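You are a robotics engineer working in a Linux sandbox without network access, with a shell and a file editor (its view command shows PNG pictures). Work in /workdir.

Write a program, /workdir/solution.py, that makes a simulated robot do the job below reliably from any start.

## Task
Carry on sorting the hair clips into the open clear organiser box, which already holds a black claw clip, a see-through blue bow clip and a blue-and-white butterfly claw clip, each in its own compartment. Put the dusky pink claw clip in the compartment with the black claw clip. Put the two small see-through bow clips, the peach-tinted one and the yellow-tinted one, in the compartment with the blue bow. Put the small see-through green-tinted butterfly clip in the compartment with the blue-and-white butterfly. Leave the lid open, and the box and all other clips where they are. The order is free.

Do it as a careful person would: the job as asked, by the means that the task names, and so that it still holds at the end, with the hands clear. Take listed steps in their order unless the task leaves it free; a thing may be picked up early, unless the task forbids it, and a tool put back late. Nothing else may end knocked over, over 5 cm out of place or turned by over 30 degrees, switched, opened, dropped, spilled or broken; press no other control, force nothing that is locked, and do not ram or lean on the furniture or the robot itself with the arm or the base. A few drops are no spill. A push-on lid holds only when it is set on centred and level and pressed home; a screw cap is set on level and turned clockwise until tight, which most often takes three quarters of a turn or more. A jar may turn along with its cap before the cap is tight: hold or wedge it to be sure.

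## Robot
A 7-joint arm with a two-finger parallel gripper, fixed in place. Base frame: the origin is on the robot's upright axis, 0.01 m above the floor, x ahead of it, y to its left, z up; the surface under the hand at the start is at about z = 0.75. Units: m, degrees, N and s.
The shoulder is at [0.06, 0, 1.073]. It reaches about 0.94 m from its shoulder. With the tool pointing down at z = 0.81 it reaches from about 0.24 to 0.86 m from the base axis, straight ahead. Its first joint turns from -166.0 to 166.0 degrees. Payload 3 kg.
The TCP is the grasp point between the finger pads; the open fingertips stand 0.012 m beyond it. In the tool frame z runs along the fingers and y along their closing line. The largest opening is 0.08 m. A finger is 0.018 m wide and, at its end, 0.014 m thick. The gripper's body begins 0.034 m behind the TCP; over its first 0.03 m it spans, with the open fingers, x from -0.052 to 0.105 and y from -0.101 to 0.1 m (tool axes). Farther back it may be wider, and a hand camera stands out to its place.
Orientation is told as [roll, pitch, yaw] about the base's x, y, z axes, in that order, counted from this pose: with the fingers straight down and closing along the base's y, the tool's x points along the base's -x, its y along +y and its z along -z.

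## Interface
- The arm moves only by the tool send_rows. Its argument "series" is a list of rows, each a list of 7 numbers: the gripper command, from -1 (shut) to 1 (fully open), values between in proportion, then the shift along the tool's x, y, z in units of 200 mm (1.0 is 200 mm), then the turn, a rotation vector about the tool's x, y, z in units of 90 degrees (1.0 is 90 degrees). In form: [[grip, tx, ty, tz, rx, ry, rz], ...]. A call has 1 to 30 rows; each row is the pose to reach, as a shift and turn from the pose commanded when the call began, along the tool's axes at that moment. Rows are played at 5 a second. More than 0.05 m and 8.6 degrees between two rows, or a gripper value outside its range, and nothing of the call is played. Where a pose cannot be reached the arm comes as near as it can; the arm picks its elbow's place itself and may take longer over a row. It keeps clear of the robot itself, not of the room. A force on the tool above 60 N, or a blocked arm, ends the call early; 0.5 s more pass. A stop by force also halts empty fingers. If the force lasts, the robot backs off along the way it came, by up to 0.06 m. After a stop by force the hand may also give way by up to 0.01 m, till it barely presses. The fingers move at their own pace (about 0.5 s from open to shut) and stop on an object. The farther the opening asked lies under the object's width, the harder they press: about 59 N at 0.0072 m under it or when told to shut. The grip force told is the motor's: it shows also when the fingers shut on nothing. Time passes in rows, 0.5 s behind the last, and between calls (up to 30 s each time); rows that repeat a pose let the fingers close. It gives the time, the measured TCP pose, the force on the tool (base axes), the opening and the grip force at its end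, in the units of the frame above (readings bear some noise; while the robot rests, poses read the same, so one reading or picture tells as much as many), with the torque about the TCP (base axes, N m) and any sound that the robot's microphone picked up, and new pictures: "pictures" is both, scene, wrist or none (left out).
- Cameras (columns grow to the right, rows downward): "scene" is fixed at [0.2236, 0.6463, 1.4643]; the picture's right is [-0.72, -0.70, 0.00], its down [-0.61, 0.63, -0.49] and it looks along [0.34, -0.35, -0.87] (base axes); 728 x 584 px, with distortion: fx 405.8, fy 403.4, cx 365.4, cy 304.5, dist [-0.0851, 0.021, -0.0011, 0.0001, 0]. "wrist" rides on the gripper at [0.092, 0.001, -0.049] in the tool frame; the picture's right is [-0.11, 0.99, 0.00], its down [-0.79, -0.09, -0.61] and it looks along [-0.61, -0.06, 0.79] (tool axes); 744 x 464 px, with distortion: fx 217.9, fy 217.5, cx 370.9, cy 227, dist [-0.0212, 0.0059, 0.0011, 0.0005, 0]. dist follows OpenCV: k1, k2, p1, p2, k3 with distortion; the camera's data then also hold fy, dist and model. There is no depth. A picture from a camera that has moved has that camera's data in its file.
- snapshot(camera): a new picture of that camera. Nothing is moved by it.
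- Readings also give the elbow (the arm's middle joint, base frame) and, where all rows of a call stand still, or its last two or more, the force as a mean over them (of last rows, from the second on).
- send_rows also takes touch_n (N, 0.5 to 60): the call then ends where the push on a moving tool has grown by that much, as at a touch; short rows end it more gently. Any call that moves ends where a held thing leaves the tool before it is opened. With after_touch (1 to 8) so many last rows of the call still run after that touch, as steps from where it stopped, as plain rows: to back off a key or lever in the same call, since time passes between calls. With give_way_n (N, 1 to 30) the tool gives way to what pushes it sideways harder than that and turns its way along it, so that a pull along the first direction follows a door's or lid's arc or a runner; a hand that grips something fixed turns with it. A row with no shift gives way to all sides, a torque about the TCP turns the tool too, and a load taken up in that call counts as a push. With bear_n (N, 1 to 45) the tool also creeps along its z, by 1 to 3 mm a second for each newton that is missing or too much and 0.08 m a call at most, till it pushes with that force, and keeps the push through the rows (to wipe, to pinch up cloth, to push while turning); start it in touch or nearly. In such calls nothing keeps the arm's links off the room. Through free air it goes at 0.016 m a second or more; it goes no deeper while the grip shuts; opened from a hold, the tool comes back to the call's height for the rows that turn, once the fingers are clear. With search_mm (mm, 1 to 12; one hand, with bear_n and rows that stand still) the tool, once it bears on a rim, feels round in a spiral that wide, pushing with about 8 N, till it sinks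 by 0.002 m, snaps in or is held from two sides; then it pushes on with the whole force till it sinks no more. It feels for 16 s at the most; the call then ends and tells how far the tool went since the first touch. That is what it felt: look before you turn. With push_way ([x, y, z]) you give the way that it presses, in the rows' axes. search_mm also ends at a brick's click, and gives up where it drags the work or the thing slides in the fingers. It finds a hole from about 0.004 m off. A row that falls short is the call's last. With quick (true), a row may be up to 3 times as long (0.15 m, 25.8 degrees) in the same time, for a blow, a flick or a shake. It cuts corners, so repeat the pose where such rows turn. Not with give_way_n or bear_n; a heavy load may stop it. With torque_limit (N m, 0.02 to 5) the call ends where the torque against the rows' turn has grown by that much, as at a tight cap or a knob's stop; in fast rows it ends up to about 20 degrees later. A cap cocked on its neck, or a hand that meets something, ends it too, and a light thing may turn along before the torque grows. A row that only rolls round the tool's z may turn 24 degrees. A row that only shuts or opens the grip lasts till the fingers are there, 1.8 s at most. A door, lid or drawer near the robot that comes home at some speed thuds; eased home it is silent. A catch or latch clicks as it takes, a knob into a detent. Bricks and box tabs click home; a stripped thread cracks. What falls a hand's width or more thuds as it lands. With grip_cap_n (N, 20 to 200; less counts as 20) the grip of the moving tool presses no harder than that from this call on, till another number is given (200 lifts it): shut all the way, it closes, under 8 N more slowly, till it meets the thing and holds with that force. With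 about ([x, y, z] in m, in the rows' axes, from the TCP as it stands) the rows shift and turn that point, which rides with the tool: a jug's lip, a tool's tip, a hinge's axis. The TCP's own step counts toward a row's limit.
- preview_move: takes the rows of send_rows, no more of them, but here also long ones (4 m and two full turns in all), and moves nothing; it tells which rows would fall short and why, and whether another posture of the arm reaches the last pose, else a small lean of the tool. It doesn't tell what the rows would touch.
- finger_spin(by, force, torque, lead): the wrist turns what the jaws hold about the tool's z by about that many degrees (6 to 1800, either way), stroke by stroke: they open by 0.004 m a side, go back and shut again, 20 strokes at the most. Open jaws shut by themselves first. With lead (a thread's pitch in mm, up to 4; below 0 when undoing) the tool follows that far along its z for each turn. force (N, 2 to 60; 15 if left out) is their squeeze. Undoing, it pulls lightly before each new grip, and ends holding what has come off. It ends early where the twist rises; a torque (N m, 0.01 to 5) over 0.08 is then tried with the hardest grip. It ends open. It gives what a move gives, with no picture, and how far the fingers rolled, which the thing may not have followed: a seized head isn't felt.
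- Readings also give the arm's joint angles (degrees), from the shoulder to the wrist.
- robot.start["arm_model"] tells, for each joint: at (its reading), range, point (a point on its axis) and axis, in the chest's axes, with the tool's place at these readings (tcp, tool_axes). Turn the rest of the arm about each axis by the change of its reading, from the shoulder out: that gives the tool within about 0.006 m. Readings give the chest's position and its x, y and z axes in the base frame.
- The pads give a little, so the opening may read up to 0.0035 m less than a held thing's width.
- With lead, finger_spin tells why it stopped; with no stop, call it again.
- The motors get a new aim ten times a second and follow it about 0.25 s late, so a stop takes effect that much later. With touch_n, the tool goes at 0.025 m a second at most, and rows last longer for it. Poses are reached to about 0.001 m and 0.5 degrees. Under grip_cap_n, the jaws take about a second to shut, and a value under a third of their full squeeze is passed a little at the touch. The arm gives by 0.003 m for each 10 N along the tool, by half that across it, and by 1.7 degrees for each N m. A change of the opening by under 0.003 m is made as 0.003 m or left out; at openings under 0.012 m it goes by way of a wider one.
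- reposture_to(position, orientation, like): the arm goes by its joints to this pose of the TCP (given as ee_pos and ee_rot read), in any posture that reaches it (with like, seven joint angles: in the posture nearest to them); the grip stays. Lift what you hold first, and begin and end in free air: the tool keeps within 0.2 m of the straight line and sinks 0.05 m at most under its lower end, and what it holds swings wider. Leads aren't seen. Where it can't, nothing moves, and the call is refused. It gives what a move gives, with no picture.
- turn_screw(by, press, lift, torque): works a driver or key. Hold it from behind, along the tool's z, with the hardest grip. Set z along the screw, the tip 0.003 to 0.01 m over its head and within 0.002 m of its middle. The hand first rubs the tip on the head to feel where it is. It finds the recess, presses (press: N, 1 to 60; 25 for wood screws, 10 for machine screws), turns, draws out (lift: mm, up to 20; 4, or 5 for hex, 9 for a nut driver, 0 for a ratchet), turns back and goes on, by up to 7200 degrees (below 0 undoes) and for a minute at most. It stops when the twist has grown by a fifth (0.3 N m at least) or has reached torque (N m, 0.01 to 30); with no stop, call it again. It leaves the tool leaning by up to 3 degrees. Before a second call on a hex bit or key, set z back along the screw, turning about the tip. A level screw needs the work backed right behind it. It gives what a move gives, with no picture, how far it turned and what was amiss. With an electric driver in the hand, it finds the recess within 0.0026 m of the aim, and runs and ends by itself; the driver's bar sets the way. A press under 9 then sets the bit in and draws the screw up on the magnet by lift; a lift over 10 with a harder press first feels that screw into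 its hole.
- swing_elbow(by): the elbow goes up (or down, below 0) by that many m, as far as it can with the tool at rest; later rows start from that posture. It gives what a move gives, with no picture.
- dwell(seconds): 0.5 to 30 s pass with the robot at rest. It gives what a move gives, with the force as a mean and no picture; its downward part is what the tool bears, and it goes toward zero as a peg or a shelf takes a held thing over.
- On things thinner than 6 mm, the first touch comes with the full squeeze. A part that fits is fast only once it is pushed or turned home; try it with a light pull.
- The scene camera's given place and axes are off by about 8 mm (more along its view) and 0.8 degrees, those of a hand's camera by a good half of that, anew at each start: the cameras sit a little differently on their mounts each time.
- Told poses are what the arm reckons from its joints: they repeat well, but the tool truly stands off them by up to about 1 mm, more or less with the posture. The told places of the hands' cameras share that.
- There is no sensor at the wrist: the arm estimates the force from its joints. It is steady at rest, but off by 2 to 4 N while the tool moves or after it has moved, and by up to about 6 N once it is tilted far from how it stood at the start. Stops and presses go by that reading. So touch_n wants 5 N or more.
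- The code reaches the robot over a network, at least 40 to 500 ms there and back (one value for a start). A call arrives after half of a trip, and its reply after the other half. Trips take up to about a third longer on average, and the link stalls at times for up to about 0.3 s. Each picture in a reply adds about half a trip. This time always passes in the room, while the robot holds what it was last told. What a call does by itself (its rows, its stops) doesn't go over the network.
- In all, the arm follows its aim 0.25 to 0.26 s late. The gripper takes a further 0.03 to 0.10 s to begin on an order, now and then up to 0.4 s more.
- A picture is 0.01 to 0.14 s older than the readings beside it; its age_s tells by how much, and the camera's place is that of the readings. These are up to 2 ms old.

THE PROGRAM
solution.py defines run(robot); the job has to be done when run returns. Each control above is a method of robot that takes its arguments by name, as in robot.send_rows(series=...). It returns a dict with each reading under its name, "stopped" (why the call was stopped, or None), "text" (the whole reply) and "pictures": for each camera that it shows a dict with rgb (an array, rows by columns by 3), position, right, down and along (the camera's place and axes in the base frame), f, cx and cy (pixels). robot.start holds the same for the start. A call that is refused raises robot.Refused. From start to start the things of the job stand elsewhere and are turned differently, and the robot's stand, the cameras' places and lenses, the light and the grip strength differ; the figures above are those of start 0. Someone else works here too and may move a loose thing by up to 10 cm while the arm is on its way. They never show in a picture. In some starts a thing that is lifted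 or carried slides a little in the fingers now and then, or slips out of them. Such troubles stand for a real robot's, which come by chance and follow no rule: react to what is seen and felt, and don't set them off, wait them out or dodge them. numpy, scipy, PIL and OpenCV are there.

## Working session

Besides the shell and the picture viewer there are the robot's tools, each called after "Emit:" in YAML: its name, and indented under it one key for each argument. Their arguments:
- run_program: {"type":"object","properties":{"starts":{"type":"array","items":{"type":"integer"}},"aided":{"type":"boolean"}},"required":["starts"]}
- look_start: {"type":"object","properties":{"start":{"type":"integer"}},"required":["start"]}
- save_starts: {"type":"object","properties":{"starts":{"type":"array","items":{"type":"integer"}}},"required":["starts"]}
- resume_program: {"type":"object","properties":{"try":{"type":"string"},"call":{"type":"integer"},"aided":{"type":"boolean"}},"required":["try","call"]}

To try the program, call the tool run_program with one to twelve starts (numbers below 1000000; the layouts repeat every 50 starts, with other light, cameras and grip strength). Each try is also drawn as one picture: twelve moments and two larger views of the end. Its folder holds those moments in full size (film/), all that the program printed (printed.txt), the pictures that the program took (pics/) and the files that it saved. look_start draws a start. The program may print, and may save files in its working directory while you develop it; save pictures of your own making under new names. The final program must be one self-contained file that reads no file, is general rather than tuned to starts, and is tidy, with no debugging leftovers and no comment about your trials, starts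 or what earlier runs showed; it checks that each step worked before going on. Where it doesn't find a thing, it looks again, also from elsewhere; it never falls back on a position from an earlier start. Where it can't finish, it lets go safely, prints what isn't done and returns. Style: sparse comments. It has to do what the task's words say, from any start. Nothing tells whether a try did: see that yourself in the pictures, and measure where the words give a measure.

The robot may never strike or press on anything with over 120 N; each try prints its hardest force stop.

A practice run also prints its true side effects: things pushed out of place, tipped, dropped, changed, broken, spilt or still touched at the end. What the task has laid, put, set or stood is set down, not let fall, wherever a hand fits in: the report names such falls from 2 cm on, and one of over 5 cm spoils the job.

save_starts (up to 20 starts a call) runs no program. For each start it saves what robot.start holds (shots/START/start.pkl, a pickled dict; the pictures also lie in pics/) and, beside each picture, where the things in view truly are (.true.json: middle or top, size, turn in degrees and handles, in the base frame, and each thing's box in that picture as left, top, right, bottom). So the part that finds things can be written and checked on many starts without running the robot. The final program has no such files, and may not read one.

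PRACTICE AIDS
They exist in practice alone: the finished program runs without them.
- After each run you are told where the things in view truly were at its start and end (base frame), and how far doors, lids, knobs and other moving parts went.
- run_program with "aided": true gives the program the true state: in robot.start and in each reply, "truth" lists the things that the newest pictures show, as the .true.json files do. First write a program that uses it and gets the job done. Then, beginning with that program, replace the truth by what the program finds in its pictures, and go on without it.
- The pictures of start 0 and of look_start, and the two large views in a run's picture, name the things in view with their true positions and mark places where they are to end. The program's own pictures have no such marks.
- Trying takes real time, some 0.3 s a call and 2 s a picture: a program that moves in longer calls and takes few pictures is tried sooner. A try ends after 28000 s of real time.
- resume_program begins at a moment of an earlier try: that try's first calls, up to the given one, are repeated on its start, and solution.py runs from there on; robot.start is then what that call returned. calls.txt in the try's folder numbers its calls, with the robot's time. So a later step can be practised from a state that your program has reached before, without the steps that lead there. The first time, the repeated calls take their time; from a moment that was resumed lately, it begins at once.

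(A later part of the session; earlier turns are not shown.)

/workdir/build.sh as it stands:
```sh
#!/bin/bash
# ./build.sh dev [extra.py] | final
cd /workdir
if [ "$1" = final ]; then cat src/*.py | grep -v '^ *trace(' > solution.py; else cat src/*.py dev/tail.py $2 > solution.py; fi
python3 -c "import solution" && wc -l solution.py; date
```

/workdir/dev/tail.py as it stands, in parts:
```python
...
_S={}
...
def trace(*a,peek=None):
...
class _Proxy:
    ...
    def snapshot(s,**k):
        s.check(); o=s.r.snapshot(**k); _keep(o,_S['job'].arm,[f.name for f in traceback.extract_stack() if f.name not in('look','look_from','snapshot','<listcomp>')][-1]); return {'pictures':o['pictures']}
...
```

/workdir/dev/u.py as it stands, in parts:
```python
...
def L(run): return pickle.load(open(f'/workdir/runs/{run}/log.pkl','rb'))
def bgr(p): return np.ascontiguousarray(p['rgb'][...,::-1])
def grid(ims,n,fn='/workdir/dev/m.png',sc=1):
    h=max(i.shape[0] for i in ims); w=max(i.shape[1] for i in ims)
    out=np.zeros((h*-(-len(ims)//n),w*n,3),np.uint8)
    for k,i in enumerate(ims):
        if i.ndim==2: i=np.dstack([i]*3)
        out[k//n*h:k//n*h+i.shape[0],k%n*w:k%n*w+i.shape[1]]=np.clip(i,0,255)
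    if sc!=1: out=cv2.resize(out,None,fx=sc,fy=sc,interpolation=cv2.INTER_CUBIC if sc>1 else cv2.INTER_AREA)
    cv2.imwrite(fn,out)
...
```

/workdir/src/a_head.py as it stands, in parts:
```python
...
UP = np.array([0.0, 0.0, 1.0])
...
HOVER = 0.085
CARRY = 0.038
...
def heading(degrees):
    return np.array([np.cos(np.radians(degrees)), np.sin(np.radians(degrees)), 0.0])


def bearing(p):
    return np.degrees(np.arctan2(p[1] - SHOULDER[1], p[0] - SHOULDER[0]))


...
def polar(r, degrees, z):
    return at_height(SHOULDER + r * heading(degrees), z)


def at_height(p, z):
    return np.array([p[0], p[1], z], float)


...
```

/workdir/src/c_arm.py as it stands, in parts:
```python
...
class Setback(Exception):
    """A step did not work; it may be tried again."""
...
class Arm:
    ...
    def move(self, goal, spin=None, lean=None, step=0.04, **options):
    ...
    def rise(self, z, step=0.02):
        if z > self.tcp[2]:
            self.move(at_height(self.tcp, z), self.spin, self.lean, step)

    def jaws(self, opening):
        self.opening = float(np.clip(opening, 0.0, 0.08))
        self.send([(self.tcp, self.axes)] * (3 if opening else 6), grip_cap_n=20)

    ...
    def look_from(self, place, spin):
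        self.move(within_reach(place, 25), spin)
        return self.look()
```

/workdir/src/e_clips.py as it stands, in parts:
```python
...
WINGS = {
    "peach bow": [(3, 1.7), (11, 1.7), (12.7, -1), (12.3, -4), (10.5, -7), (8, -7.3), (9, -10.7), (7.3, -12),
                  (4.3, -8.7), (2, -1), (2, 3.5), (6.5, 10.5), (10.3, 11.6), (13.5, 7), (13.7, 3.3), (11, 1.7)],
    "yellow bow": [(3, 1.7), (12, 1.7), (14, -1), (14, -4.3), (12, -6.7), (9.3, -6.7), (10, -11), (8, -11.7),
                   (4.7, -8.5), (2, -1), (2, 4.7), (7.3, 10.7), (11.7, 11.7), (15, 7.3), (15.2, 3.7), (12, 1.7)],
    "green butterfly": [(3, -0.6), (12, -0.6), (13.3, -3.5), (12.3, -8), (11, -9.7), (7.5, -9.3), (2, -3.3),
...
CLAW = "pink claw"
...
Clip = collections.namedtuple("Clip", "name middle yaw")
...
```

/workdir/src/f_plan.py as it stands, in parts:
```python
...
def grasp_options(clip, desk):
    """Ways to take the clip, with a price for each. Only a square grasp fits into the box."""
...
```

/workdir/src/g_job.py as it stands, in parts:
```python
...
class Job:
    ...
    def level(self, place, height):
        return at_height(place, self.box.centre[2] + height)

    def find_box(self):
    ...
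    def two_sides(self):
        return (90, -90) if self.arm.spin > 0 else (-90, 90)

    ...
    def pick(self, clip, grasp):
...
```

```bash
cd /workdir && cat src/f_plan.py src/g_job.py dev/tail.py dev/lib.py dev/u.py
```

```text
# ---------------------------------------------------------------- room for the hand

Grasp = collections.namedtuple("Grasp", "tcp spin lean opening square")


def clutter(views, sheet, desk):
    """The cells that are not seen to be bare desk."""
    masks = []
    for patch in (Patch(view, sheet) for view in views):
        busy = patch.busy > max(0.016, 3 * np.median(patch.busy[patch.seen]))
        masks.append(busy | (patch.light < -0.5) | (np.abs(patch.red) > 0.1) | ~patch.seen)
    return carve(views, sheet, masks, desk + np.array([0.003, 0.009, 0.015, 0.021])) > 0


def hand_points(opening):
    """Points on the low parts of the hand, other than the fingertips, in the tool frame."""
    return np.vstack([corners((-0.011, 0.011), np.linspace(-1, 1, 5) * (opening / 2 + 0.0265), [-0.021]),
                      corners((-0.022, 0.022), np.linspace(-0.102, 0.102, 21), [-0.034]),
                      corners(np.linspace(0.03, 0.115, 9), (-0.024, 0.024), [-0.034])])


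def grasp_options(clip, desk):
    """Ways to take the clip, with a price for each. Only a square grasp fits into the box."""
    claw = clip.name == CLAW
    aim = at_height(clip.middle, desk + TIP + (CLAW_GRIP if claw else 0.0))
    lean = least_lean(aim)
    aim = within_reach(aim, lean, 0.7195)
    square = wrap(clip.yaw - bearing(aim) + (90 if claw else 0))
    for spin in [180.0, *(square + np.arange(-360, 361, 15))]:
        axes = tool_axes(aim, spin, lean)
        if not -95 <= spin <= 190 or abs(axes[2, 1]) > (0.2 if claw else 0.07):
            continue
        askew = abs(wrap(spin - square, 180))
        fits = askew < 1 and lean < 8
        width = 0.038 if claw else 0.026 if askew < 1 else 0.035
        for room, price in ((0.014, 0), (0.006, 20)):
            tips = corners((-0.009, 0.009), np.array([-1, 1]) * ((width + room) / 2 + 0.014), [TIP])
            tcp = aim - UP * ((tips @ axes[2]).min() + TIP)
            price += 300 * abs(axes[2, 1]) + (0 if fits else 50 if askew % 89 < 2 else 100)
            yield price, Grasp(tcp, spin, lean, width + room, fits)


def choose_grasp(clip, box, things, failed):
    others = things[np.linalg.norm((things - clip.middle)[:, :2], axis=1) > (0.031 if clip.name == CLAW else 0.024)]
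    choices = []
    for price, grasp in grasp_options(clip, box.centre[2]):
        axes = tool_axes(grasp.tcp, grasp.spin, grasp.lean)
        hand = grasp.tcp + hand_points(grasp.opening) @ axes.T
        heights = box.local(hand)[:, 2]
        if heights.min() < 0.018 or (box.gap(hand)[heights < RIM + 0.004] < 0.004).any():
            continue
        x, y, _ = np.abs((others - grasp.tcp) @ tool_axes(grasp.tcp, grasp.spin, 0)).T
        price += ((x < 0.011) & (y < grasp.opening / 2 + 0.015)).sum() * (0.2 if clip.name == CLAW else 4)
        price += 120 * sum(apart(grasp.tcp, old.tcp) < 0.008 and abs(wrap(grasp.spin - old.spin, 180)) < 10
                           for old in failed)
        choices.append((price + abs(grasp.spin - 60) / 100, grasp))
    if not choices:
        raise Setback("no room for the hand at the " + clip.name)
    trace("grasp", [(round(p), round(g.spin), g.lean, g.opening, g.square) for p, g in sorted(choices, key=lambda c: c[0])[:2]])
    return min(choices, key=lambda choice: choice[0])[1]


def open_place(near, box, sheet, taken):
    """A place on bare desk close by, where the upright hand has room all round."""
    points = sheet.points()
    room = ndimage.distance_transform_edt(np.pad(~taken, 1))[1:-1, 1:-1] * sheet.step
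    radii = np.linalg.norm((points - SHOULDER)[..., :2], axis=-1)
    lacks = (10 * np.maximum(0.05 - room, 0) + 3 * np.maximum(0.125 - box.gap(points), 0)
             + 10 * np.maximum(np.abs(radii - 0.61) - 0.165, 0))
    cost = lacks + np.linalg.norm(points - near, axis=-1) + (room < 0.03)
    return points.reshape(-1, 3)[cost.argmin()]


def release_offset(width, height, lean):
    """How far toward an end of its compartment the fingers may stand with their tips at that height."""
    depth = RIM - height
    finger = np.interp(depth, (0.018, 0.033), (0.015, 0.0264))
    return 0.044 - (width + 0.003) / 2 - finger - np.sin(np.radians(lean)) * max(depth - TIP, 0)


# ---------------------------------------------------------------- the job

Lead = collections.namedtuple("Lead", "place solid sure")


class Job:
    def __init__(self, robot):
        self.arm = Arm(robot)
        self.left = [*WINGS, CLAW]
        self.box = self.homes = self.taken_from = None
        self.failed_grasps = []

    def level(self, place, height):
        return at_height(place, self.box.centre[2] + height)

    def find_box(self):
        first = bearing(self.arm.tcp)
        for distance, swings, least in ((0.62, (0, -35, 35, 70, -70), 0.55),
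                                        (0.56, (-87, -52, -17, 17, 52, 87), 0.45),
                                        (0.68, (105, 75, 50, 25, 0, -25, -50, -75, -105), 0.45)):
            for swing in swings:
                way = np.clip(first + swing, -150, 150)
                view = self.arm.look_from(polar(distance, way, 1.0), 0)
                centre, yaw = search_box([view], polar(distance + 0.1, way, 0), 0.4, DESK_HEIGHTS[2:7:2],
                                         way - 90 + np.arange(-54, 55, 3))
                box, share = Box(centre, yaw).settled([view], height_known=False)
                trace("sweep", swing, box.centre, box.yaw, share)
                if share > least and self.measure_box(box):
                    return
        raise GiveUp("the box was not found")

    def measure_box(self, rough):
        """Looks from four sides, which also tells how the camera really sits on the hand."""
        arm = self.arm
        above = at_height(rough.centre, DESK_HEIGHTS.mean() + 0.14)
        views = [arm.look_from(above - 0.03 * tool_axes(above, spin, 0)[:, 0], spin) for spin in (-90, 0, 90, 180)]
        for _ in range(2):
            pads = pad_corners(views)
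            fit_mount(views[0], pads)
        for view in views:
            view.clear = view.clear_of_hand()
        box = Box(*search_box(views, rough.centre, 0.2, DESK_HEIGHTS, rough.yaw + np.arange(-3, 4, 1.5)))
        box, share = box.fitted(views, pads)[0].settled(views)[0].fitted(views, pads)
        homes = read_homes(views, box)
        trace("box", box.centre, box.yaw, share, arm.mount)
        if share < 0.55 or not homes:
            arm.mount[:] = 0
            return False
        self.box, self.homes = box, homes
        return True

    def leads_in(self, views):
        leads = []
        for likeness, solid, place in sorted((spot for view in views for spot in spots(view, self.box.centre[2])),
                                             key=lambda spot: 2 * max(apart(spot[2], self.box.centre), 0.42) - spot[0]):
            on_desk = self.box.gap(place) > 0.008 and self.box.local(place)[1] < 0.18
            in_range = 0.3 < radius(place) < 0.94 and apart(place, self.box.centre) < 0.58
            if likeness > 0.25 and on_desk and in_range and all(apart(place, lead.place) > 0.022 for lead in leads):
                leads.append(Lead(place, solid, likeness > 0.5))
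                trace("lead", likeness, solid, place)
        return leads

    def survey(self, stations):
        way = bearing(self.box.centre)
        return self.leads_in([self.arm.look_from(self.level(polar(distance, way + swing, 0), 0.19), spin)
                              for distance, swing, spin in stations])

    def look_around(self, place):
        views = []
        for spin in self.two_sides():
            above = self.level(place, 0.17) + 0.03 * tool_axes(place, spin, 0)[:, 0]
            views.append(self.arm.look_from(above, spin))
        return [lead._replace(sure=False) for lead in self.leads_in(views) if apart(lead.place, place) < 0.2]

    def two_sides(self):
        return (90, -90) if self.arm.spin > 0 else (-90, 90)

    def inspect(self, lead):
        """The clip that lies at the lead, or None, and the pictures of it."""
        views = [self.arm.look_from(self.level(lead.place, HOVER), spin) for spin in self.two_sides()]
        if lead.solid:
            return measure_claw(views, lead.place, self.box.centre[2]), views
        clip, likeness = match_wings(views, lead.place, self.box.centre[2], [n for n in self.left if n != CLAW])
        trace("inspect", lead.place, clip.name, likeness)
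        return clip if likeness > 0.27 else None, views

    def pick(self, clip, grasp):
        arm, pose = self.arm, (grasp.spin, grasp.lean)
        arm.opening = grasp.opening
        self.failed_grasps.append(grasp)
        arm.move(self.level(grasp.tcp, HOVER), *pose)
        arm.move(grasp.tcp + 0.026 * UP, *pose, step=0.015)
        if clip.name == CLAW:
            arm.feel(grasp.tcp, *pose)
        else:
            arm.feel(grasp.tcp - 0.006 * UP, *pose)
            arm.rise(arm.tcp[2] + 0.0007)
        trace("down", clip.name, arm.tcp - grasp.tcp)
        if arm.tcp[2] > grasp.tcp[2] + 0.005:
            raise Setback("the fingers met something on the way down")
        arm.jaws(0)
        trace("shut", clip.name, arm.width, peek=clip.name)
        if not arm.holding():
            raise Setback("the fingers shut on nothing")
        self.taken_from = grasp
        arm.rise(grasp.tcp[2] + CARRY, step=0.01)
        self.check_hold()
        self.failed_grasps.pop()

    def check_hold(self):
        if not self.arm.holding():
            raise Setback("the clip has slipped out")

    def carry(self, goal, spin, lean=None):
        """Keeps low and passes in front of the box, so that nothing can fall into a wrong compartment."""
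        start, end = self.box.local(self.arm.tcp), self.box.local(goal)
        if start[1] > FRONT + 0.005:
            self.arm.move(self.box.point([start[0] * 1.1, FRONT, start[2]]), step=0.03)
        if end[1] > FRONT + 0.005:
            self.arm.move(self.box.point([end[0] * 1.1, FRONT, end[2]]), spin, step=0.03)
        self.arm.move(goal, spin, lean, step=0.03)
        self.check_hold()

    def set_down(self, grasp):
        arm, pose = self.arm, (grasp.spin, grasp.lean)
        arm.feel(grasp.tcp - 0.004 * UP, *pose)
        trace("set down", arm.tcp - grasp.tcp, arm.width)
        arm.jaws(arm.width + 0.01)
        arm.rise(self.box.centre[2] + HOVER)

    def shift(self, grasp, place):
        goal = grasp._replace(tcp=at_height(place, grasp.tcp[2]), lean=min(grasp.lean, 25))
        self.arm.move(goal.tcp + CARRY * UP, goal.spin, goal.lean, step=0.015)
        self.set_down(goal)

    def refit_box(self):
        view = self.arm.look()
        box, share = self.box.fitted([view])
        trace("refit", self.box.local(box.centre), box.yaw - self.box.yaw, share)
        if share < 0.4:
            views = [self.arm.look_from(self.box.point([0, FRONT / 2, 0.16]), spin) for spin in (0, 90)]
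            found = search_box(views, box.centre, 0.25, box.centre[2:], box.yaw + np.arange(-30, 31, 1.5))
            box, share = Box(*found).settled(views)
            if share < 0.45:
                raise Setback("the box is not where it was")
        self.box = box

    def release_height(self, name):
        """How far above the desk the fingertips let go: just over what already lies in the compartment."""
        if name.endswith("bow"):
            return 0.02 if sum(other.endswith("bow") for other in self.left) == 2 else 0.029
        return 0.034 if name == CLAW else 0.038

    def put_in(self, name):
        arm, (middle, end), height = self.arm, self.homes[name], self.release_height(name)
        grip = TIP + (CLAW_GRIP if name == CLAW else 0.0)
        over = RIM + grip + 0.008
        lowest = self.box.point([middle, 0, height + TIP])
        spin, lean = 90 + wrap(self.box.yaw - bearing(lowest) - 90, 180), least_lean(lowest)
        along = end * min(release_offset(arm.width, height, lean), 0.013)
        self.carry(self.box.point([middle, FRONT, grip + CARRY]), spin)
        arm.rise(self.box.centre[2] + over)
        arm.move(self.box.point([middle, along, over]), spin, lean, step=0.03)
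        self.refit_box()
        spin = 90 + wrap(self.box.yaw - bearing(self.box.point([middle, along, 0])) - 90, 180)
        for aside in (0.0, 0.003, -0.003, 0.006, -0.006):
            arm.move(self.box.point([middle + aside, along, over]), spin, lean, step=0.01)
            self.check_hold()
            arm.feel(self.box.point([middle + aside, along, height + TIP]), spin, lean)
            trace("lowered", name, self.box.local(arm.tcp) - [middle, 0, TIP], arm.width, arm.stopped, peek=name)
            if self.box.local(arm.tcp)[2] - grip < DIVIDER_TOP - (0.02 if name == CLAW else 0.01):
                break
            arm.rise(self.box.centre[2] + over)
        else:
            raise Setback("the clip does not go in")
        arm.jaws(arm.width + 0.0033)
        arm.rise(self.box.centre[2] + HOVER, step=0.01)
        arm.opening = 0.08
        arm.look_from(self.box.point([middle - 0.04, 0, 0.11]), spin)
        trace("placed", name, peek=name)

    def follow(self, lead):
        """Deals with one lead, and returns the leads that come of it."""
        clip, views = self.inspect(lead)
        if clip is None:
            return self.look_around(lead.place) if lead.sure else []
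        sheet = Sheet(self.level(clip.middle, WING_HEIGHT), 0.2, 0.002)
        taken = clutter(views, sheet, self.box.centre[2])
        grasp = choose_grasp(clip, self.box, sheet.points()[taken], self.failed_grasps)
        self.pick(clip, grasp)
        if not grasp.square:
            place = open_place(clip.middle, self.box, sheet, taken)
            self.shift(grasp, place)
            return [Lead(place, lead.solid, True)]
        self.put_in(clip.name)
        self.left.remove(clip.name)
        return []

    def free_hand(self):
        """Puts back what is still held, and lifts the open hand clear."""
        if self.arm.holding():
            with contextlib.suppress(Setback):
                self.arm.rise(self.box.centre[2] + HOVER + 0.005)
                self.carry(self.taken_from.tcp + CARRY * UP, self.taken_from.spin, self.taken_from.lean)
                self.set_down(self.taken_from)
        with contextlib.suppress(Setback):
            self.arm.rise(self.box.centre[2] + HOVER)
        self.arm.opening = 0.08

    def do(self):
        self.find_box()
        for stations in SURVEYS:
            leads = self.survey(stations)
            for _ in range(24):
                leads = [lead for lead in leads if any((name == CLAW) == lead.solid for name in self.left)]
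                if not leads:
                    break
                lead = leads.pop(int(np.argmin([lead.solid for lead in leads])))
                try:
                    leads = self.follow(lead) + leads
                except Setback as setback:
                    print("Trying again:", setback)
                    self.free_hand()
                    leads.insert(0, Lead(self.arm.tcp, lead.solid, True))
            if not self.left:
                return


def run(robot):
    job = Job(robot)
    try:
        job.do()
    except (GiveUp, Setback, robot.Refused) as reason:
        print("Stopping:", reason)
    if job.box:
        job.free_hand()
        job.arm.rise(job.box.centre[2] + 0.2)
    for name in job.left:
        print(f"Not done: the {name} clip is not in its compartment.")

import pickle, time, traceback
_S={}
def _fmt(x):
    if isinstance(x,np.ndarray): return '['+' '.join('%.4f'%v for v in x.ravel())+']'
    if isinstance(x,(float,np.floating)): return '%.4g'%x
    if isinstance(x,(list,tuple)): return '('+' '.join(map(_fmt,x))+')'
    return str(x)[:90]
def trace(*a,peek=None):
    job=_S.get('job'); s='%4.0f p%d '%(_S.get('clock',0),len(_S['log']))+' '.join(map(_fmt,a))
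    if peek and _S['aided']:
        o=_S['robot'].snapshot(camera='wrist'); _keep(o,job.arm,'peek '+a[0]); T={t['name']:t for t in o['truth']}; b=job.box
        t=T.get(peek+' hair clip')
        if t and a[0]!='placed': s+=' | inhand %s y%.0f t%d'%(np.round((t['centre']-job.arm.tcp)@job.arm.axes*1e3),wrap(t['yaw']-bearing(job.arm.tcp)-job.arm.spin,90),t['tilt'])
        if a[0] in('placed','lowered'):
            for n in ['clear organiser box','blue bow',peek]:
                t=T.get(n+' hair clip',T.get(n))
                if t: s+=' | %s %.0f %.0f %.0f y%.0f t%d'%(n[:5],*b.local(t['centre'])*1e3,wrap(t['yaw']-b.yaw),t['tilt'])
    print(s,file=open('state.txt','a'))
def _keep(o,arm,tag):
    pic=dict(o['pictures']['wrist']); place,axes=camera_pose(pic); axes=axes@arm.camera_axes.T
    pic.update(tag=tag,truth=o.get('truth'),p=place-axes@arm.camera_place,R=axes,cam='wrist',w=arm.width); _S['log'].append(pic)
class _Proxy:
    def __init__(s,r): s.r=r; s.start=r.start; s.Refused=r.Refused; s.end=time.time()+1500
    def check(s):
        if time.time()>s.end: raise RuntimeError('time budget')
    def snapshot(s,**k):
        s.check(); o=s.r.snapshot(**k); _keep(o,_S['job'].arm,[f.name for f in traceback.extract_stack() if f.name not in('look','look_from','snapshot','<listcomp>')][-1]); return {'pictures':o['pictures']}
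    def send_rows(s,**k):
        s.check(); o=s.r.send_rows(**k); _S['clock']=o['clock']
        print('%.1f'%o['clock'],len(k['series']),o['ee_pos'],o['width'],o['wrist_force'],o['joint angles'],o['stopped'],o.get('sound'),file=open('moves.txt','a'))
        return o
_run=run; _init=Job.__init__
def _i(s,r): _init(s,r); _S['job']=s
Job.__init__=_i
def run(robot):
    _S.update(log=[],robot=robot,aided='truth' in robot.start)
    try: _run(_Proxy(robot))
    finally:
        j=_S['job']; pickle.dump(_S['log'],open('log.pkl','wb')); pickle.dump((j.arm.mount,j.box and j.box.centre,j.box and j.box.yaw),open('cal.pkl','wb'))
import glob,sys
sys.path.insert(0,'/workdir/dev')
from u import *
for _f in sorted(glob.glob('/workdir/src/*.py')): exec(compile(open(_f).read(),_f,'exec'))
def views(log):
    m=np.zeros(6); V=[]
    for p in log:
        if p['cam']!='wrist': continue
        v=View(p,p['p'],p['R'],p.get('w',.08),m); v.tag=p['tag']; v.truth={t['name']:t for t in p.get('truth') or []}; V.append(v)
    return V
RUNS=sorted(os.path.basename(d) for d in glob.glob('/workdir/runs/01[12]_*'))
def boxtruth(l):
    T=TT(l); c=np.mean([T[f'organiser box {k} compartment']['top'] for k in('first','third','fifth')],0); yaw=T['organiser box first compartment']['yaw']
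    return at_height(c+.01875*heading(yaw),l[0]['touch'][2] if 'touch' in l[0] else c[2]-.003),yaw
def calibrated(run):
    l=L(run); m,c,y=pickle.load(open('/workdir/dev/cal.pkl','rb'))[run]; V=views(l); V[0].mount[:]=m
    for v in V: v.clear=v.clear_of_hand()
    return l,V,Box(c,y)
trace=print
import numpy as np, cv2, pickle, glob, json, os
def L(run): return pickle.load(open(f'/workdir/runs/{run}/log.pkl','rb'))
def bgr(p): return np.ascontiguousarray(p['rgb'][...,::-1])
def grid(ims,n,fn='/workdir/dev/m.png',sc=1):
    h=max(i.shape[0] for i in ims); w=max(i.shape[1] for i in ims)
    out=np.zeros((h*-(-len(ims)//n),w*n,3),np.uint8)
    for k,i in enumerate(ims):
        if i.ndim==2: i=np.dstack([i]*3)
        out[k//n*h:k//n*h+i.shape[0],k%n*w:k%n*w+i.shape[1]]=np.clip(i,0,255)
    if sc!=1: out=cv2.resize(out,None,fx=sc,fy=sc,interpolation=cv2.INTER_CUBIC if sc>1 else cv2.INTER_AREA)
    cv2.imwrite(fn,out)
def TT(log):
    T={}
    for p in log:
        for t in p.get('truth') or []: T[t['name']]=t
    return T
def proj(p,X):
    X=np.asarray(X,float); C=(X-p['position'])@np.array([p['right'],p['down'],p['along']]).T
    x=C[...,0]/C[...,2]; y=C[...,1]/C[...,2]; r=x*x+y*y; k1,k2,p1,p2,k3=p['dist']
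    g=1+k1*r+k2*r*r+k3*r**3
    return np.stack([p['f']*(x*g+2*p1*x*y+p2*(r+2*x*x))+p['cx'],p['fy']*(y*g+p1*(r+2*y*y)+2*p2*x*y)+p['cy']],-1)
```

```bash
cd /workdir && cat runs/013_start13/state.txt | cut -c1-260; echo; cat runs/013_start13/printed.txt | cut -c1-300 | head -60; ls runs/013_start13
```

```text
   2 p1 sweep 0 [0.8681 0.3182 0.7580] -77.08 0.1923
   8 p2 sweep -35 [0.7512 0.3118 0.7687] -76.89 0.6333
  18 p6 homes pink claw [0.7130 0.0260 0.1310 0.0710 0.1300 0.0370] 19.5
  18 p6 homes green butterfly [0.0050 0.0010 0.0200 0.0000 0.3140 0.0030] 13.5
  18 p6 homes peach bow [0.0130 0.0020 0.0640 0.0010 0.0230 0.0080] 19.5
  18 p6 box [0.7516 0.3177 0.7681] -77.04 0.8772 [0.0025 0.0029 0.0032 0.0063 0.0082 0.0028]
  33 p11 lead 0.8117 False [0.5295 0.3957 0.7761]
  33 p11 lead 0.7922 True [0.6124 0.4973 0.7761]
  33 p11 lead 0.7739 False [0.6274 0.6188 0.7761]
  33 p11 lead 0.7484 False [0.6187 0.7067 0.7761]
  33 p11 lead 0.5953 True [0.5759 0.1639 0.7761]
  33 p11 lead 0.6912 False [0.1937 0.3335 0.7761]
  33 p11 lead 0.2723 False [0.8489 0.2044 0.7761]
  33 p11 lead 0.4007 False [0.1852 0.4412 0.7761]
  38 p13 inspect [0.5295 0.3957 0.7761] peach bow 0.4079
  38 p13 grasp ((1 139 0 0.04 True) (1 -41 0 0.04 True))
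  47 p13 down peach bow [0.0002 0.0002 0.0004]
  50 p13 shut peach bow 0.024 | inhand [0. 0. 7.] y-0 t0
  56 p15 refit [-0.0002 -0.0002 0.0000] -0.09713 1
  62 p15 lowered peach bow [0.0001 -0.0039 0.0202] 0.024 None | inhand [ 1. -0.  6.] y0 t0 | clear 0 -3 27 y0 t0 | blue  -20 18 11 y-3 t0 | peach -17 -4 26 y0 t0
  67 p17 placed peach bow | clear 0 -3 27 y0 t0 | blue  -20 18 11 y-3 t0 | peach -19 -16 9 y-16 t35
  73 p20 inspect [0.6274 0.6188 0.7761] green butterfly 0.4097
  73 p20 grasp ((101 180 14 0.049 False) (109 7 14 0.049 False))
  82 p20 down green butterfly [0.0003 -0.0001 0.0016]
  86 p20 shut green butterfly 0 | inhand [-55.  38.  -4.] y-18 t0
  93 p23 inspect [0.6189 0.6268 0.8523] green butterfly 0.114
  97 p25 lead 0.885 True [0.6157 0.4904 0.7761]
  97 p25 lead 0.7706 False [0.6202 0.7094 0.7761]
  97 p25 lead 0.7633 False [0.6185 0.5630 0.7761]
  97 p25 lead 0.5273 False [0.5465 0.5735 0.7761]
 102 p27 inspect [0.6202 0.7094 0.7761] yellow bow 0.5632
 102 p27 grasp ((63 183 45 0.04 False) (83 183 45 0.032 False))
 112 p27 down yellow bow [-0.0001 -0.0001 0.0005]
 116 p27 shut yellow bow 0.0239 | inhand [-1.  0. 13.] y-0 t0
 124 p28 set down [0.0005 0.0004 -0.0002] 0.015
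 133 p30 inspect [0.5310 0.6252 0.7761] yellow bow 0.133
 137 p32 lead 0.7957 False [0.6155 0.5626 0.7761]
 137 p32 lead 0.7359 False [0.5093 0.5842 0.7761]
 141 p34 inspect [0.6155 0.5626 0.7761] green butterfly 0.3691
 141 p34 grasp ((0 74 0 0.04 True) (20 74 0 0.032 True))
 150 p34 down green butterfly [0.0003 0.0001 0.0006]
 154 p34 shut green butterfly 0.0204 | inhand [-0.  1.  7.] y-0 t0
 162 p36 refit [0.0001 0.0005 0.0000] -0.09733 0.5882
 166 p36 lowered green butterfly [-0.0009 -0.0133 0.0373] 0.0204 None | inhand [1. 0. 6.] y0 t0 | clear -0 -4 27 y0 t0 | blue  -20 18 11 y-3 t0 | green 56 -14 43 y-180 t0
 170 p38 placed green butterfly | clear -0 -4 27 y0 t0 | blue  -20 18 11 y-3 t1 | green 54 -31 9 y144 t32
 175 p41 inspect [0.5093 0.5842 0.7761] yellow bow 0.6091
 175 p41 grasp ((8 78 0 0.04 True) (28 78 0 0.032 True))
 184 p41 down yellow bow [-0.0007 0.0003 0.0003]
 187 p41 shut yellow bow 0.0234 | inhand [0. 0. 7.] y-0 t0
 196 p44 inspect [0.5083 0.5802 0.8530] yellow bow 0.1669
 200 p46 lead 0.863 True [0.6175 0.4929 0.7761]
 205 p48 inspect [0.6185 0.5630 0.7761] yellow bow 0.09462
 209 p50 inspect [0.5465 0.5735 0.7761] yellow bow 0.1251
 214 p52 inspect [0.6187 0.7067 0.7761] yellow bow 0.1223
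 226 p56 inspect [0.1937 0.3335 0.7761] yellow bow 0.1214
 237 p60 inspect [0.8489 0.2044 0.7761] yellow bow 0.1719
 245 p62 inspect [0.1852 0.4412 0.7761] yellow bow 0.1135
 251 p64 grasp ((0 30 0 0.052 True) (20 30 0 0.044 True))
 257 p64 down pink claw [0.0003 -0.0002 -0.0003]
 260 p64 shut pink claw 0.0359 | inhand [ 1. -0. 20.] y0 t104
 267 p66 refit [0.0001 -0.0009 0.0000] 0.1188 0.8
 273 p66 lowered pink claw [-0.0003 -0.0069 0.0335] 0.0359 None | inhand [ 1. -1. 20.] y1 t104 | clear -0 -3 27 y0 t0 | blue  -20 19 11 y-3 t1 | pink  -93 -6 26 y91 t104
 277 p68 placed pink claw | clear -0 -3 27 y0 t0 | blue  -20 19 15 y-8 t27 | pink  -91 -12 9 y84 t104
 291 p75 lead 0.643 True [0.5750 0.1670 0.7761]
 291 p75 lead 0.2941 False [0.6692 0.2497 0.7761]
 291 p75 lead 0.293 False [0.8087 0.1357 0.7761]
 291 p75 lead 0.2712 False [0.6785 0.1445 0.7761]
 291 p75 lead 0.2556 False [0.6050 0.0785 0.7761]
 297 p77 inspect [0.6692 0.2497 0.7761] yellow bow 0.2065
 304 p79 inspect [0.8087 0.1357 0.7761] yellow bow 0.1153
 308 p81 inspect [0.6785 0.1445 0.7761] yellow bow 0.1971
 312 p83 inspect [0.6050 0.0785 0.7761] yellow bow 0.1836
 328 p90 lead 0.6301 False [0.6088 0.0792 0.7761]
 328 p90 lead 0.585 True [0.5758 0.1635 0.7761]
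 336 p92 inspect [0.6088 0.0792 0.7761] yellow bow 0.1748
 340 p94 lead 0.6205 True [0.5773 0.1669 0.7761]

Trying again: the fingers shut on nothing
Trying again: stopped in row 4: the held thing left the tool; the commanded pose is now the measured one
Not done: the yellow bow clip is not in its compartment.
cal.pkl
calls.txt
film
film.png
log.pkl
moves.txt
pics
printed.txt
solution.py
state.txt
```

```bash
cd /workdir && cat runs/013_start12/state.txt | cut -c1-260
```

```text
   2 p1 sweep 0 [0.7583 0.1089 0.7560] -93.63 0.65
  13 p5 homes pink claw [0.6370 0.0340 0.0930 0.0390 0.0630 0.0030] 19.5
  13 p5 homes green butterfly [0.0050 0.0020 0.0140 0.0000 0.3120 0.0050] 13.5
  13 p5 homes peach bow [0.0120 0.0010 0.0560 0.0010 0.0280 0.0060] 19.5
  13 p5 box [0.7670 0.1456 0.7507] -92.89 0.8349 [-0.0018 -0.0007 0.0057 -0.0059 0.0056 0.0016]
  28 p10 lead 0.8459 True [0.6726 0.3435 0.7587]
  28 p10 lead 0.8029 False [0.6968 0.4660 0.7587]
  28 p10 lead 0.7924 False [0.5888 0.4045 0.7587]
  28 p10 lead 0.7537 False [0.5903 0.3498 0.7587]
  28 p10 lead 0.6495 False [0.6383 0.4390 0.7587]
  28 p10 lead 0.8162 False [0.6695 0.7144 0.7587]
  28 p10 lead 0.4835 True [0.5812 0.0408 0.7587]
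  28 p10 lead 0.3381 False [0.7478 0.3063 0.7587]
  28 p10 lead 0.2906 False [0.4162 -0.1362 0.7587]
  34 p12 inspect [0.6968 0.4660 0.7587] green butterfly 0.391
  34 p12 grasp ((0 48 0 0.04 True) (20 48 0 0.032 True))
  42 p12 down green butterfly [0.0003 -0.0000 0.0006]
  45 p12 shut green butterfly 0.0204 | inhand [ 0. -0.  7.] y-1 t1
  53 p14 refit [-0.0007 0.0003 0.0000] 0.03075 0.6667
  57 p14 lowered green butterfly [0.0002 -0.0129 0.0382] 0.0204 None | inhand [ 0. -0.  6.] y-0 t1 | clear 0 -3 27 y-0 t0 | blue  -19 18 11 y-2 t0 | green 57 -12 44 y-0 t1
  60 p16 placed green butterfly | clear 0 -3 27 y-0 t0 | blue  -19 18 11 y-2 t0 | green 57 -11 9 y-5 t0
  66 p19 inspect [0.5888 0.4045 0.7587] peach bow 0.3745
  66 p19 grasp ((1 -18 0 0.04 True) (1 162 0 0.04 True))
  74 p19 down peach bow [0.0004 -0.0000 0.0005]
  76 p19 shut peach bow 0.0241 | inhand [-1.  0.  6.] y0 t0
  83 p21 refit [0.0002 -0.0004 0.0000] -0.008186 1
  89 p21 lowered peach bow [-0.0006 -0.0040 0.0197] 0.0241 None | inhand [-0. -0.  6.] y-0 t0 | clear 0 -3 27 y-0 t0 | blue  -19 18 11 y-2 t0 | peach -20 -4 25 y180 t0
  93 p23 placed peach bow | clear 0 -3 27 y-0 t0 | blue  -19 18 11 y-2 t0 | peach -19 -9 10 y180 t44
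  98 p26 inspect [0.5903 0.3498 0.7587] yellow bow 0.5404
  98 p26 grasp ((1 137 0 0.04 True) (1 -43 0 0.04 True))
 107 p26 down yellow bow [0.0004 0.0006 0.0017]
 109 p26 shut yellow bow 0.0237 | inhand [0. 0. 7.] y-2 t0
 116 p28 refit [0.0004 -0.0002 0.0000] -0.01818 1
 121 p28 lowered yellow bow [-0.0008 -0.0090 0.0285] 0.0237 None | inhand [1. 1. 7.] y-1 t0 | clear -0 -3 27 y-0 t0 | blue  -19 18 11 y-2 t0 | yello -19 -10 33 y179 t0
 125 p30 placed yellow bow | clear -0 -3 27 y-0 t0 | blue  -19 18 11 y-2 t1 | yello -19 -21 10 y-178 t14
 130 p33 grasp ((0 44 0 0.052 True) (20 44 0 0.044 True))
 137 p33 down pink claw [-0.0002 -0.0002 -0.0005]
 139 p33 shut pink claw 0.0359 | inhand [ 0. -0. 20.] y1 t104
 145 p35 refit [-0.0003 0.0002 0.0000] 0.1988 0.8
 150 p35 lowered pink claw [0.0007 -0.0076 0.0335] 0.0359 None | inhand [ 0. -0. 19.] y1 t104 | clear 0 -3 27 y-0 t0 | blue  -19 18 12 y-2 t12 | pink  -93 -7 26 y91 t104
 155 p37 placed pink claw | clear 0 -3 27 y-0 t0 | blue  -20 18 15 y-7 t27 | pink  -94 -8 15 y86 t96
```

```bash
cd /workdir && sed -n '/^18[0-9]\./p;/^19[0-9]\./p' runs/013_start13/moves.txt | cut -c1-220; sed -n '/^11[0-9]\./p;/^12[0-9]\./p' runs/013_start13/moves.txt | cut -c1-220; cat > dev/t20.py <<'E'
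from lib import *
l=L('013_start13')
for k,p in enumerate(l):
    t={t['name']:t for t in p['truth'] or []}.get('yellow bow hair clip')
    if t and 24<k<50: print(k,p['tag'],np.round(t['centre'],4),t['yaw'],t['tilt'],t.get('size'))
grid([bgr(l[k]) for k in (42,43,44,45)],2)
E
cd dev && python3 t20.py
```

```text
183.3 17 [0.5084, 0.5808, 0.7803] 0.0409 [0.6, -0.1, -0.1] [44.3, 55.9, 10.7, 77.0, -11.9, 48.1, -71.4] stopped in row 17: the force on the tool changed by as much as was asked; the commanded pose now lies on the row's l
184.1 1 [0.5074, 0.5809, 0.7804] 0.0409 [0.2, 0.7, -1.3] [44.3, 55.7, 10.7, 77.3, -12.0, 48.0, -71.3] None None
187.1 6 [0.5079, 0.5804, 0.7808] 0.0234 [-1.4, -0.2, -0.7] [44.2, 55.7, 10.8, 77.4, -12.1, 48.0, -71.8] None None
188.8 4 [0.5074, 0.5805, 0.818] 0.0146 [2.4, -0.5, -2.7] [43.6, 51.6, 11.6, 78.9, -11.8, 50.5, -71.8] stopped in row 4: the held thing left the tool; the commanded pose is now the measured one None
190.0 3 [0.5073, 0.5805, 0.8578] 0.0 [-0.3, 1.1, -4.0] [43.1, 47.8, 12.3, 79.6, -11.3, 53.8, -72.0] None None
190.9 2 [0.5084, 0.5803, 0.8184] 0.0 [1.7, -2.3, 0.2] [43.4, 51.8, 11.9, 78.6, -12.1, 50.8, -71.7] None None
191.9 2 [0.5083, 0.5802, 0.853] 0.0 [1.3, 0.0, -4.7] [42.9, 48.4, 12.6, 79.3, -11.7, 53.5, -71.9] None None
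192.9 2 [0.5083, 0.5805, 0.8531] 0.0798 [0.0, -2.0, -0.8] [41.3, 48.7, 14.7, 79.1, -13.8, 53.8, -82.6] None None
195.7 11 [0.5077, 0.5799, 0.8532] 0.0798 [2.6, 0.1, -1.3] [64.9, 48.9, -16.8, 79.4, 15.9, 54.0, 81.5] None None
197.0 3 [0.4854, 0.5985, 0.9378] 0.0798 [1.8, -0.1, -2.1] [67.1, 42.6, -17.3, 77.1, 13.0, 62.5, 83.5] None None
111.8 16 [0.614, 0.7048, 0.7847] 0.041 [-1.0, 0.7, 0.8] [43.4, 91.5, 23.5, 29.7, -38.3, 17.0, -169.0] stopped in row 15: the force on the tool changed by as much as was asked; the commanded pose now lies on the row's lin
112.5 1 [0.614, 0.7048, 0.7847] 0.041 [-0.2, 1.2, 0.3] [43.4, 91.4, 23.4, 29.8, -38.5, 16.9, -168.7] None None
115.7 6 [0.6144, 0.7046, 0.7852] 0.0239 [2.8, -0.5, -1.4] [43.2, 91.3, 23.9, 30.1, -38.3, 16.9, -169.8] None None
117.2 4 [0.614, 0.7046, 0.8213] 0.0239 [-0.7, -0.9, -0.5] [40.6, 81.0, 21.2, 43.5, -42.1, 14.5, -162.2] None None
119.5 8 [0.5312, 0.6246, 0.8228] 0.0239 [2.4, 1.4, -0.2] [32.1, 55.5, 24.1, 84.3, -42.8, 22.3, -157.3] None None
124.0 22 [0.5315, 0.6256, 0.784] 0.015 [2.2, 0.1, 1.4] [33.6, 60.3, 22.1, 81.2, -44.1, 20.2, -156.3] stopped in row 21: the held thing left the tool; the commanded pose is now the measured one None
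125.3 3 [0.5317, 0.6256, 0.7837] 0.0249 [1.9, -0.4, 2.6] [33.6, 60.3, 22.2, 81.2, -44.1, 20.2, -156.4] None None
126.7 4 [0.5315, 0.6256, 0.853] 0.0249 [1.2, -1.3, -2.8] [30.5, 52.6, 26.4, 85.5, -42.0, 24.7, -158.2] None None
129.9 13 [0.5306, 0.6251, 0.8531] 0.0249 [4.3, -0.5, -2.4] [44.5, 60.9, 15.2, 56.9, -14.8, 63.9, -84.4] None None
25 inspect [0.62  0.711 0.774] -125.0 0 [0.033, 0.025, 0.01]
26 inspect [0.62  0.711 0.774] -125.0 0 [0.033, 0.025, 0.01]
27 peek shut [0.62  0.711 0.775] -125.0 0 [0.033, 0.025, 0.01]
28 inspect [0.508 0.581 0.774] -48.0 0 [0.033, 0.025, 0.01]
29 inspect [0.508 0.581 0.774] -48.0 0 [0.033, 0.025, 0.01]
30 look_around [0.508 0.581 0.774] -48.0 0 [0.033, 0.025, 0.01]
31 look_around [0.508 0.581 0.774] -48.0 0 [0.033, 0.025, 0.01]
32 inspect [0.508 0.581 0.774] -48.0 0 [0.033, 0.025, 0.01]
33 inspect [0.508 0.581 0.774] -48.0 0 [0.033, 0.025, 0.01]
34 peek shut [0.508 0.581 0.774] -48.0 0 [0.033, 0.025, 0.01]
35 refit_box [0.508 0.581 0.774] -48.0 0 [0.033, 0.025, 0.01]
36 peek lowered [0.508 0.581 0.774] -48.0 0 [0.033, 0.025, 0.01]
37 put_in [0.508 0.581 0.774] -48.0 0 [0.033, 0.025, 0.01]
38 peek placed [0.508 0.581 0.774] -48.0 0 [0.033, 0.025, 0.01]
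39 inspect [0.508 0.581 0.774] -48.0 0 [0.033, 0.025, 0.01]
40 inspect [0.508 0.581 0.774] -48.0 0 [0.033, 0.025, 0.01]
41 peek shut [0.508 0.58  0.774] -50.0 0 [0.033, 0.025, 0.01]
42 inspect [0.533 0.591 0.775] -93.0 164 [0.033, 0.025, 0.01]
43 inspect [0.533 0.591 0.775] -93.0 164 [0.033, 0.025, 0.01]
44 look_around [0.533 0.591 0.775] -93.0 164 [0.033, 0.025, 0.01]
45 look_around [0.533 0.591 0.775] -93.0 164 [0.033, 0.025, 0.01]
46 inspect [0.533 0.591 0.775] -93.0 164 [0.033, 0.025, 0.01]
47 inspect [0.533 0.591 0.775] -93.0 164 [0.033, 0.025, 0.01]
48 inspect [0.533 0.591 0.775] -93.0 164 [0.033, 0.025, 0.01]
49 inspect [0.533 0.591 0.775] -93.0 164 [0.033, 0.025, 0.01]
```

View /workdir/dev/m.png

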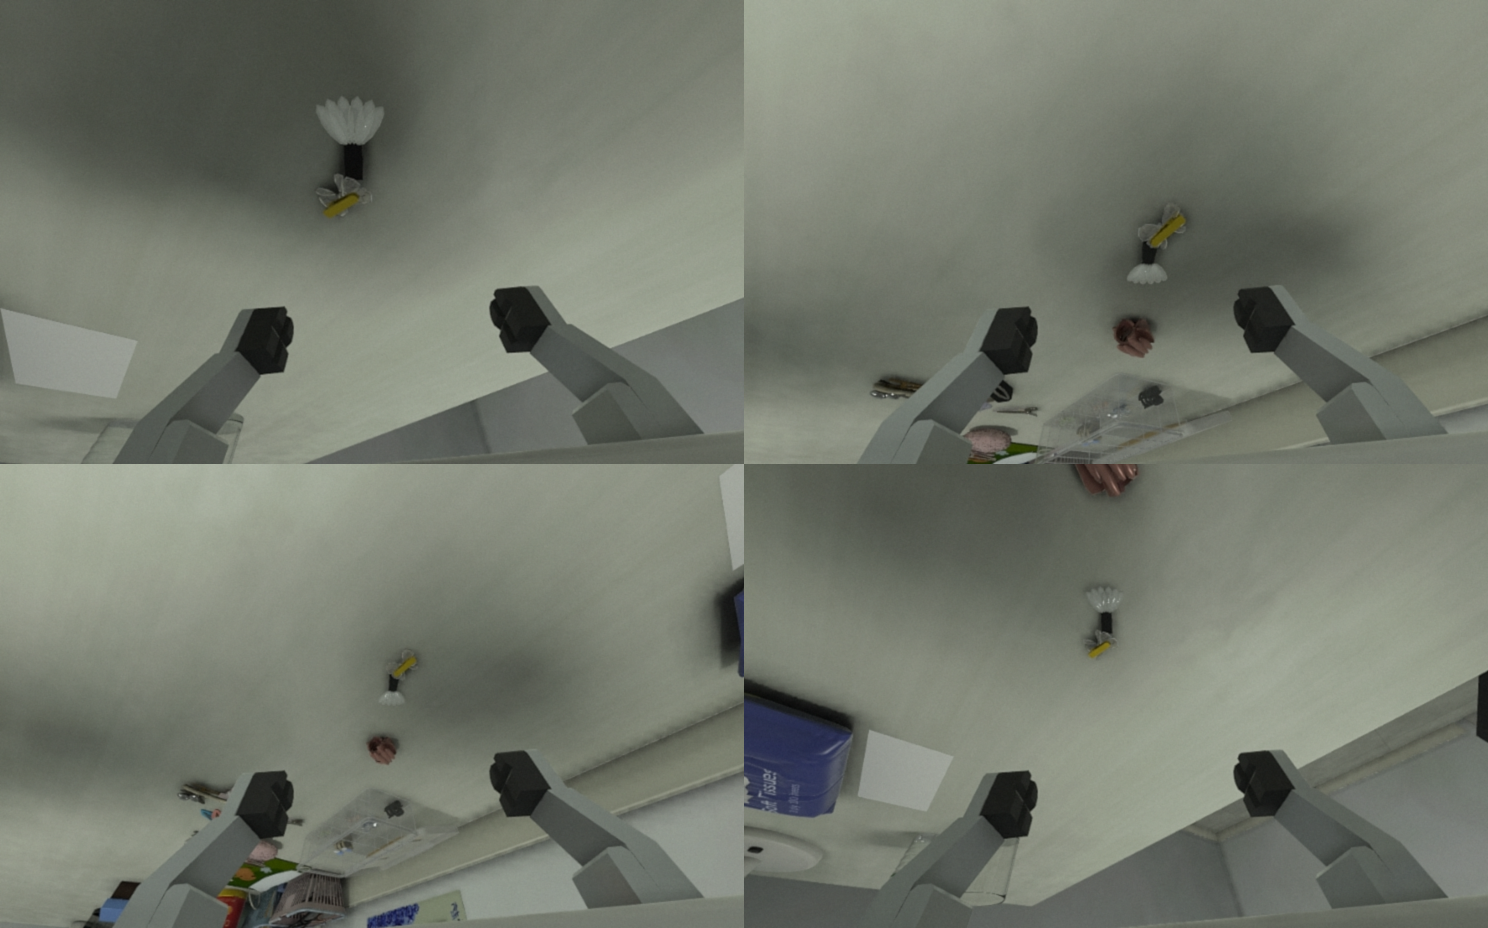

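```bash
cd /workdir
cat > dev/ex7.py <<'E'

def _truth(job,name,place=None):
    arm=job.arm
    for k in range(3):
        o=_S['robot'].snapshot(camera='scene' if k==1 else 'wrist')
        for t in o['truth']:
            if t['name']==name+' hair clip': return t
        if k==1: arm.look_from(job.level(arm.tcp,0.3),90)
def _do(job):
    arm=job.arm; job.find_box(); desk=job.box.centre[2]; way=bearing(job.box.centre)
    arm.look_from(job.level(polar(.6,way+15,0),.3),90)
    def seen(name,tag):
        t=_truth(job,name)
        if t is None: raise Setback('unseen')
        arm.opening=0.08
        for spin in job.two_sides(): arm.look_from(job.level(t['centre'],HOVER),spin)
        t=_truth(job,name)
        for p in _S['log'][-2:]: p['tag']=tag+' '+name
        trace(tag,name,np.array(t['centre'])-desk*UP,t['yaw'],t['tilt'])
        return Clip(name,at_height(t['centre'],desk),t['yaw'])
    def take(clip,extra):
        g=min((g for p,g in grasp_options(clip._replace(yaw=clip.yaw+extra),desk) if g.square),key=lambda g:abs(g.spin-30),default=None)
        if g is None: raise Setback('far')
        g=g._replace(opening=0.052 if clip.name==CLAW else 0.046); job.pick(clip,g); return g
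    for k,name in enumerate([*WINGS,CLAW]):
        for rep in range(2):
            try:
                clip=seen(name,'lying')
                take(clip,0 if name==CLAW else 90)
                arm.rise(desk+.17)
                p=job.level(polar(.46,way+22+7*k,0),.17)
                arm.move(p,0,0); lean=(-112,-85)[rep]
                arm.move(job.level(p,(.17,.10)[rep]),0,lean); trace('over',arm.width,arm.lean)
                arm.jaws(0.06); arm.move(job.level(p,.2),0,0)
                clip=seen(name,'fallen')
                g=take(clip,0)
                arm.move(g.tcp+CARRY*UP+0.05*heading(bearing(g.tcp)),step=0.03); trace('carried',arm.width,peek=name)
                arm.jaws(0.05); arm.rise(desk+HOVER)
            except Setback as e:
                trace('setback',str(e)); 
                with contextlib.suppress(Setback): arm.jaws(0.06); arm.rise(desk+.2); arm.move(arm.tcp,0,0)
        with contextlib.suppress(Setback): seen(name,'last')
Job.do=_do
E
./build.sh dev dev/ex7.py
```

```text
1008 solution.py
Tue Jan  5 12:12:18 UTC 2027
```

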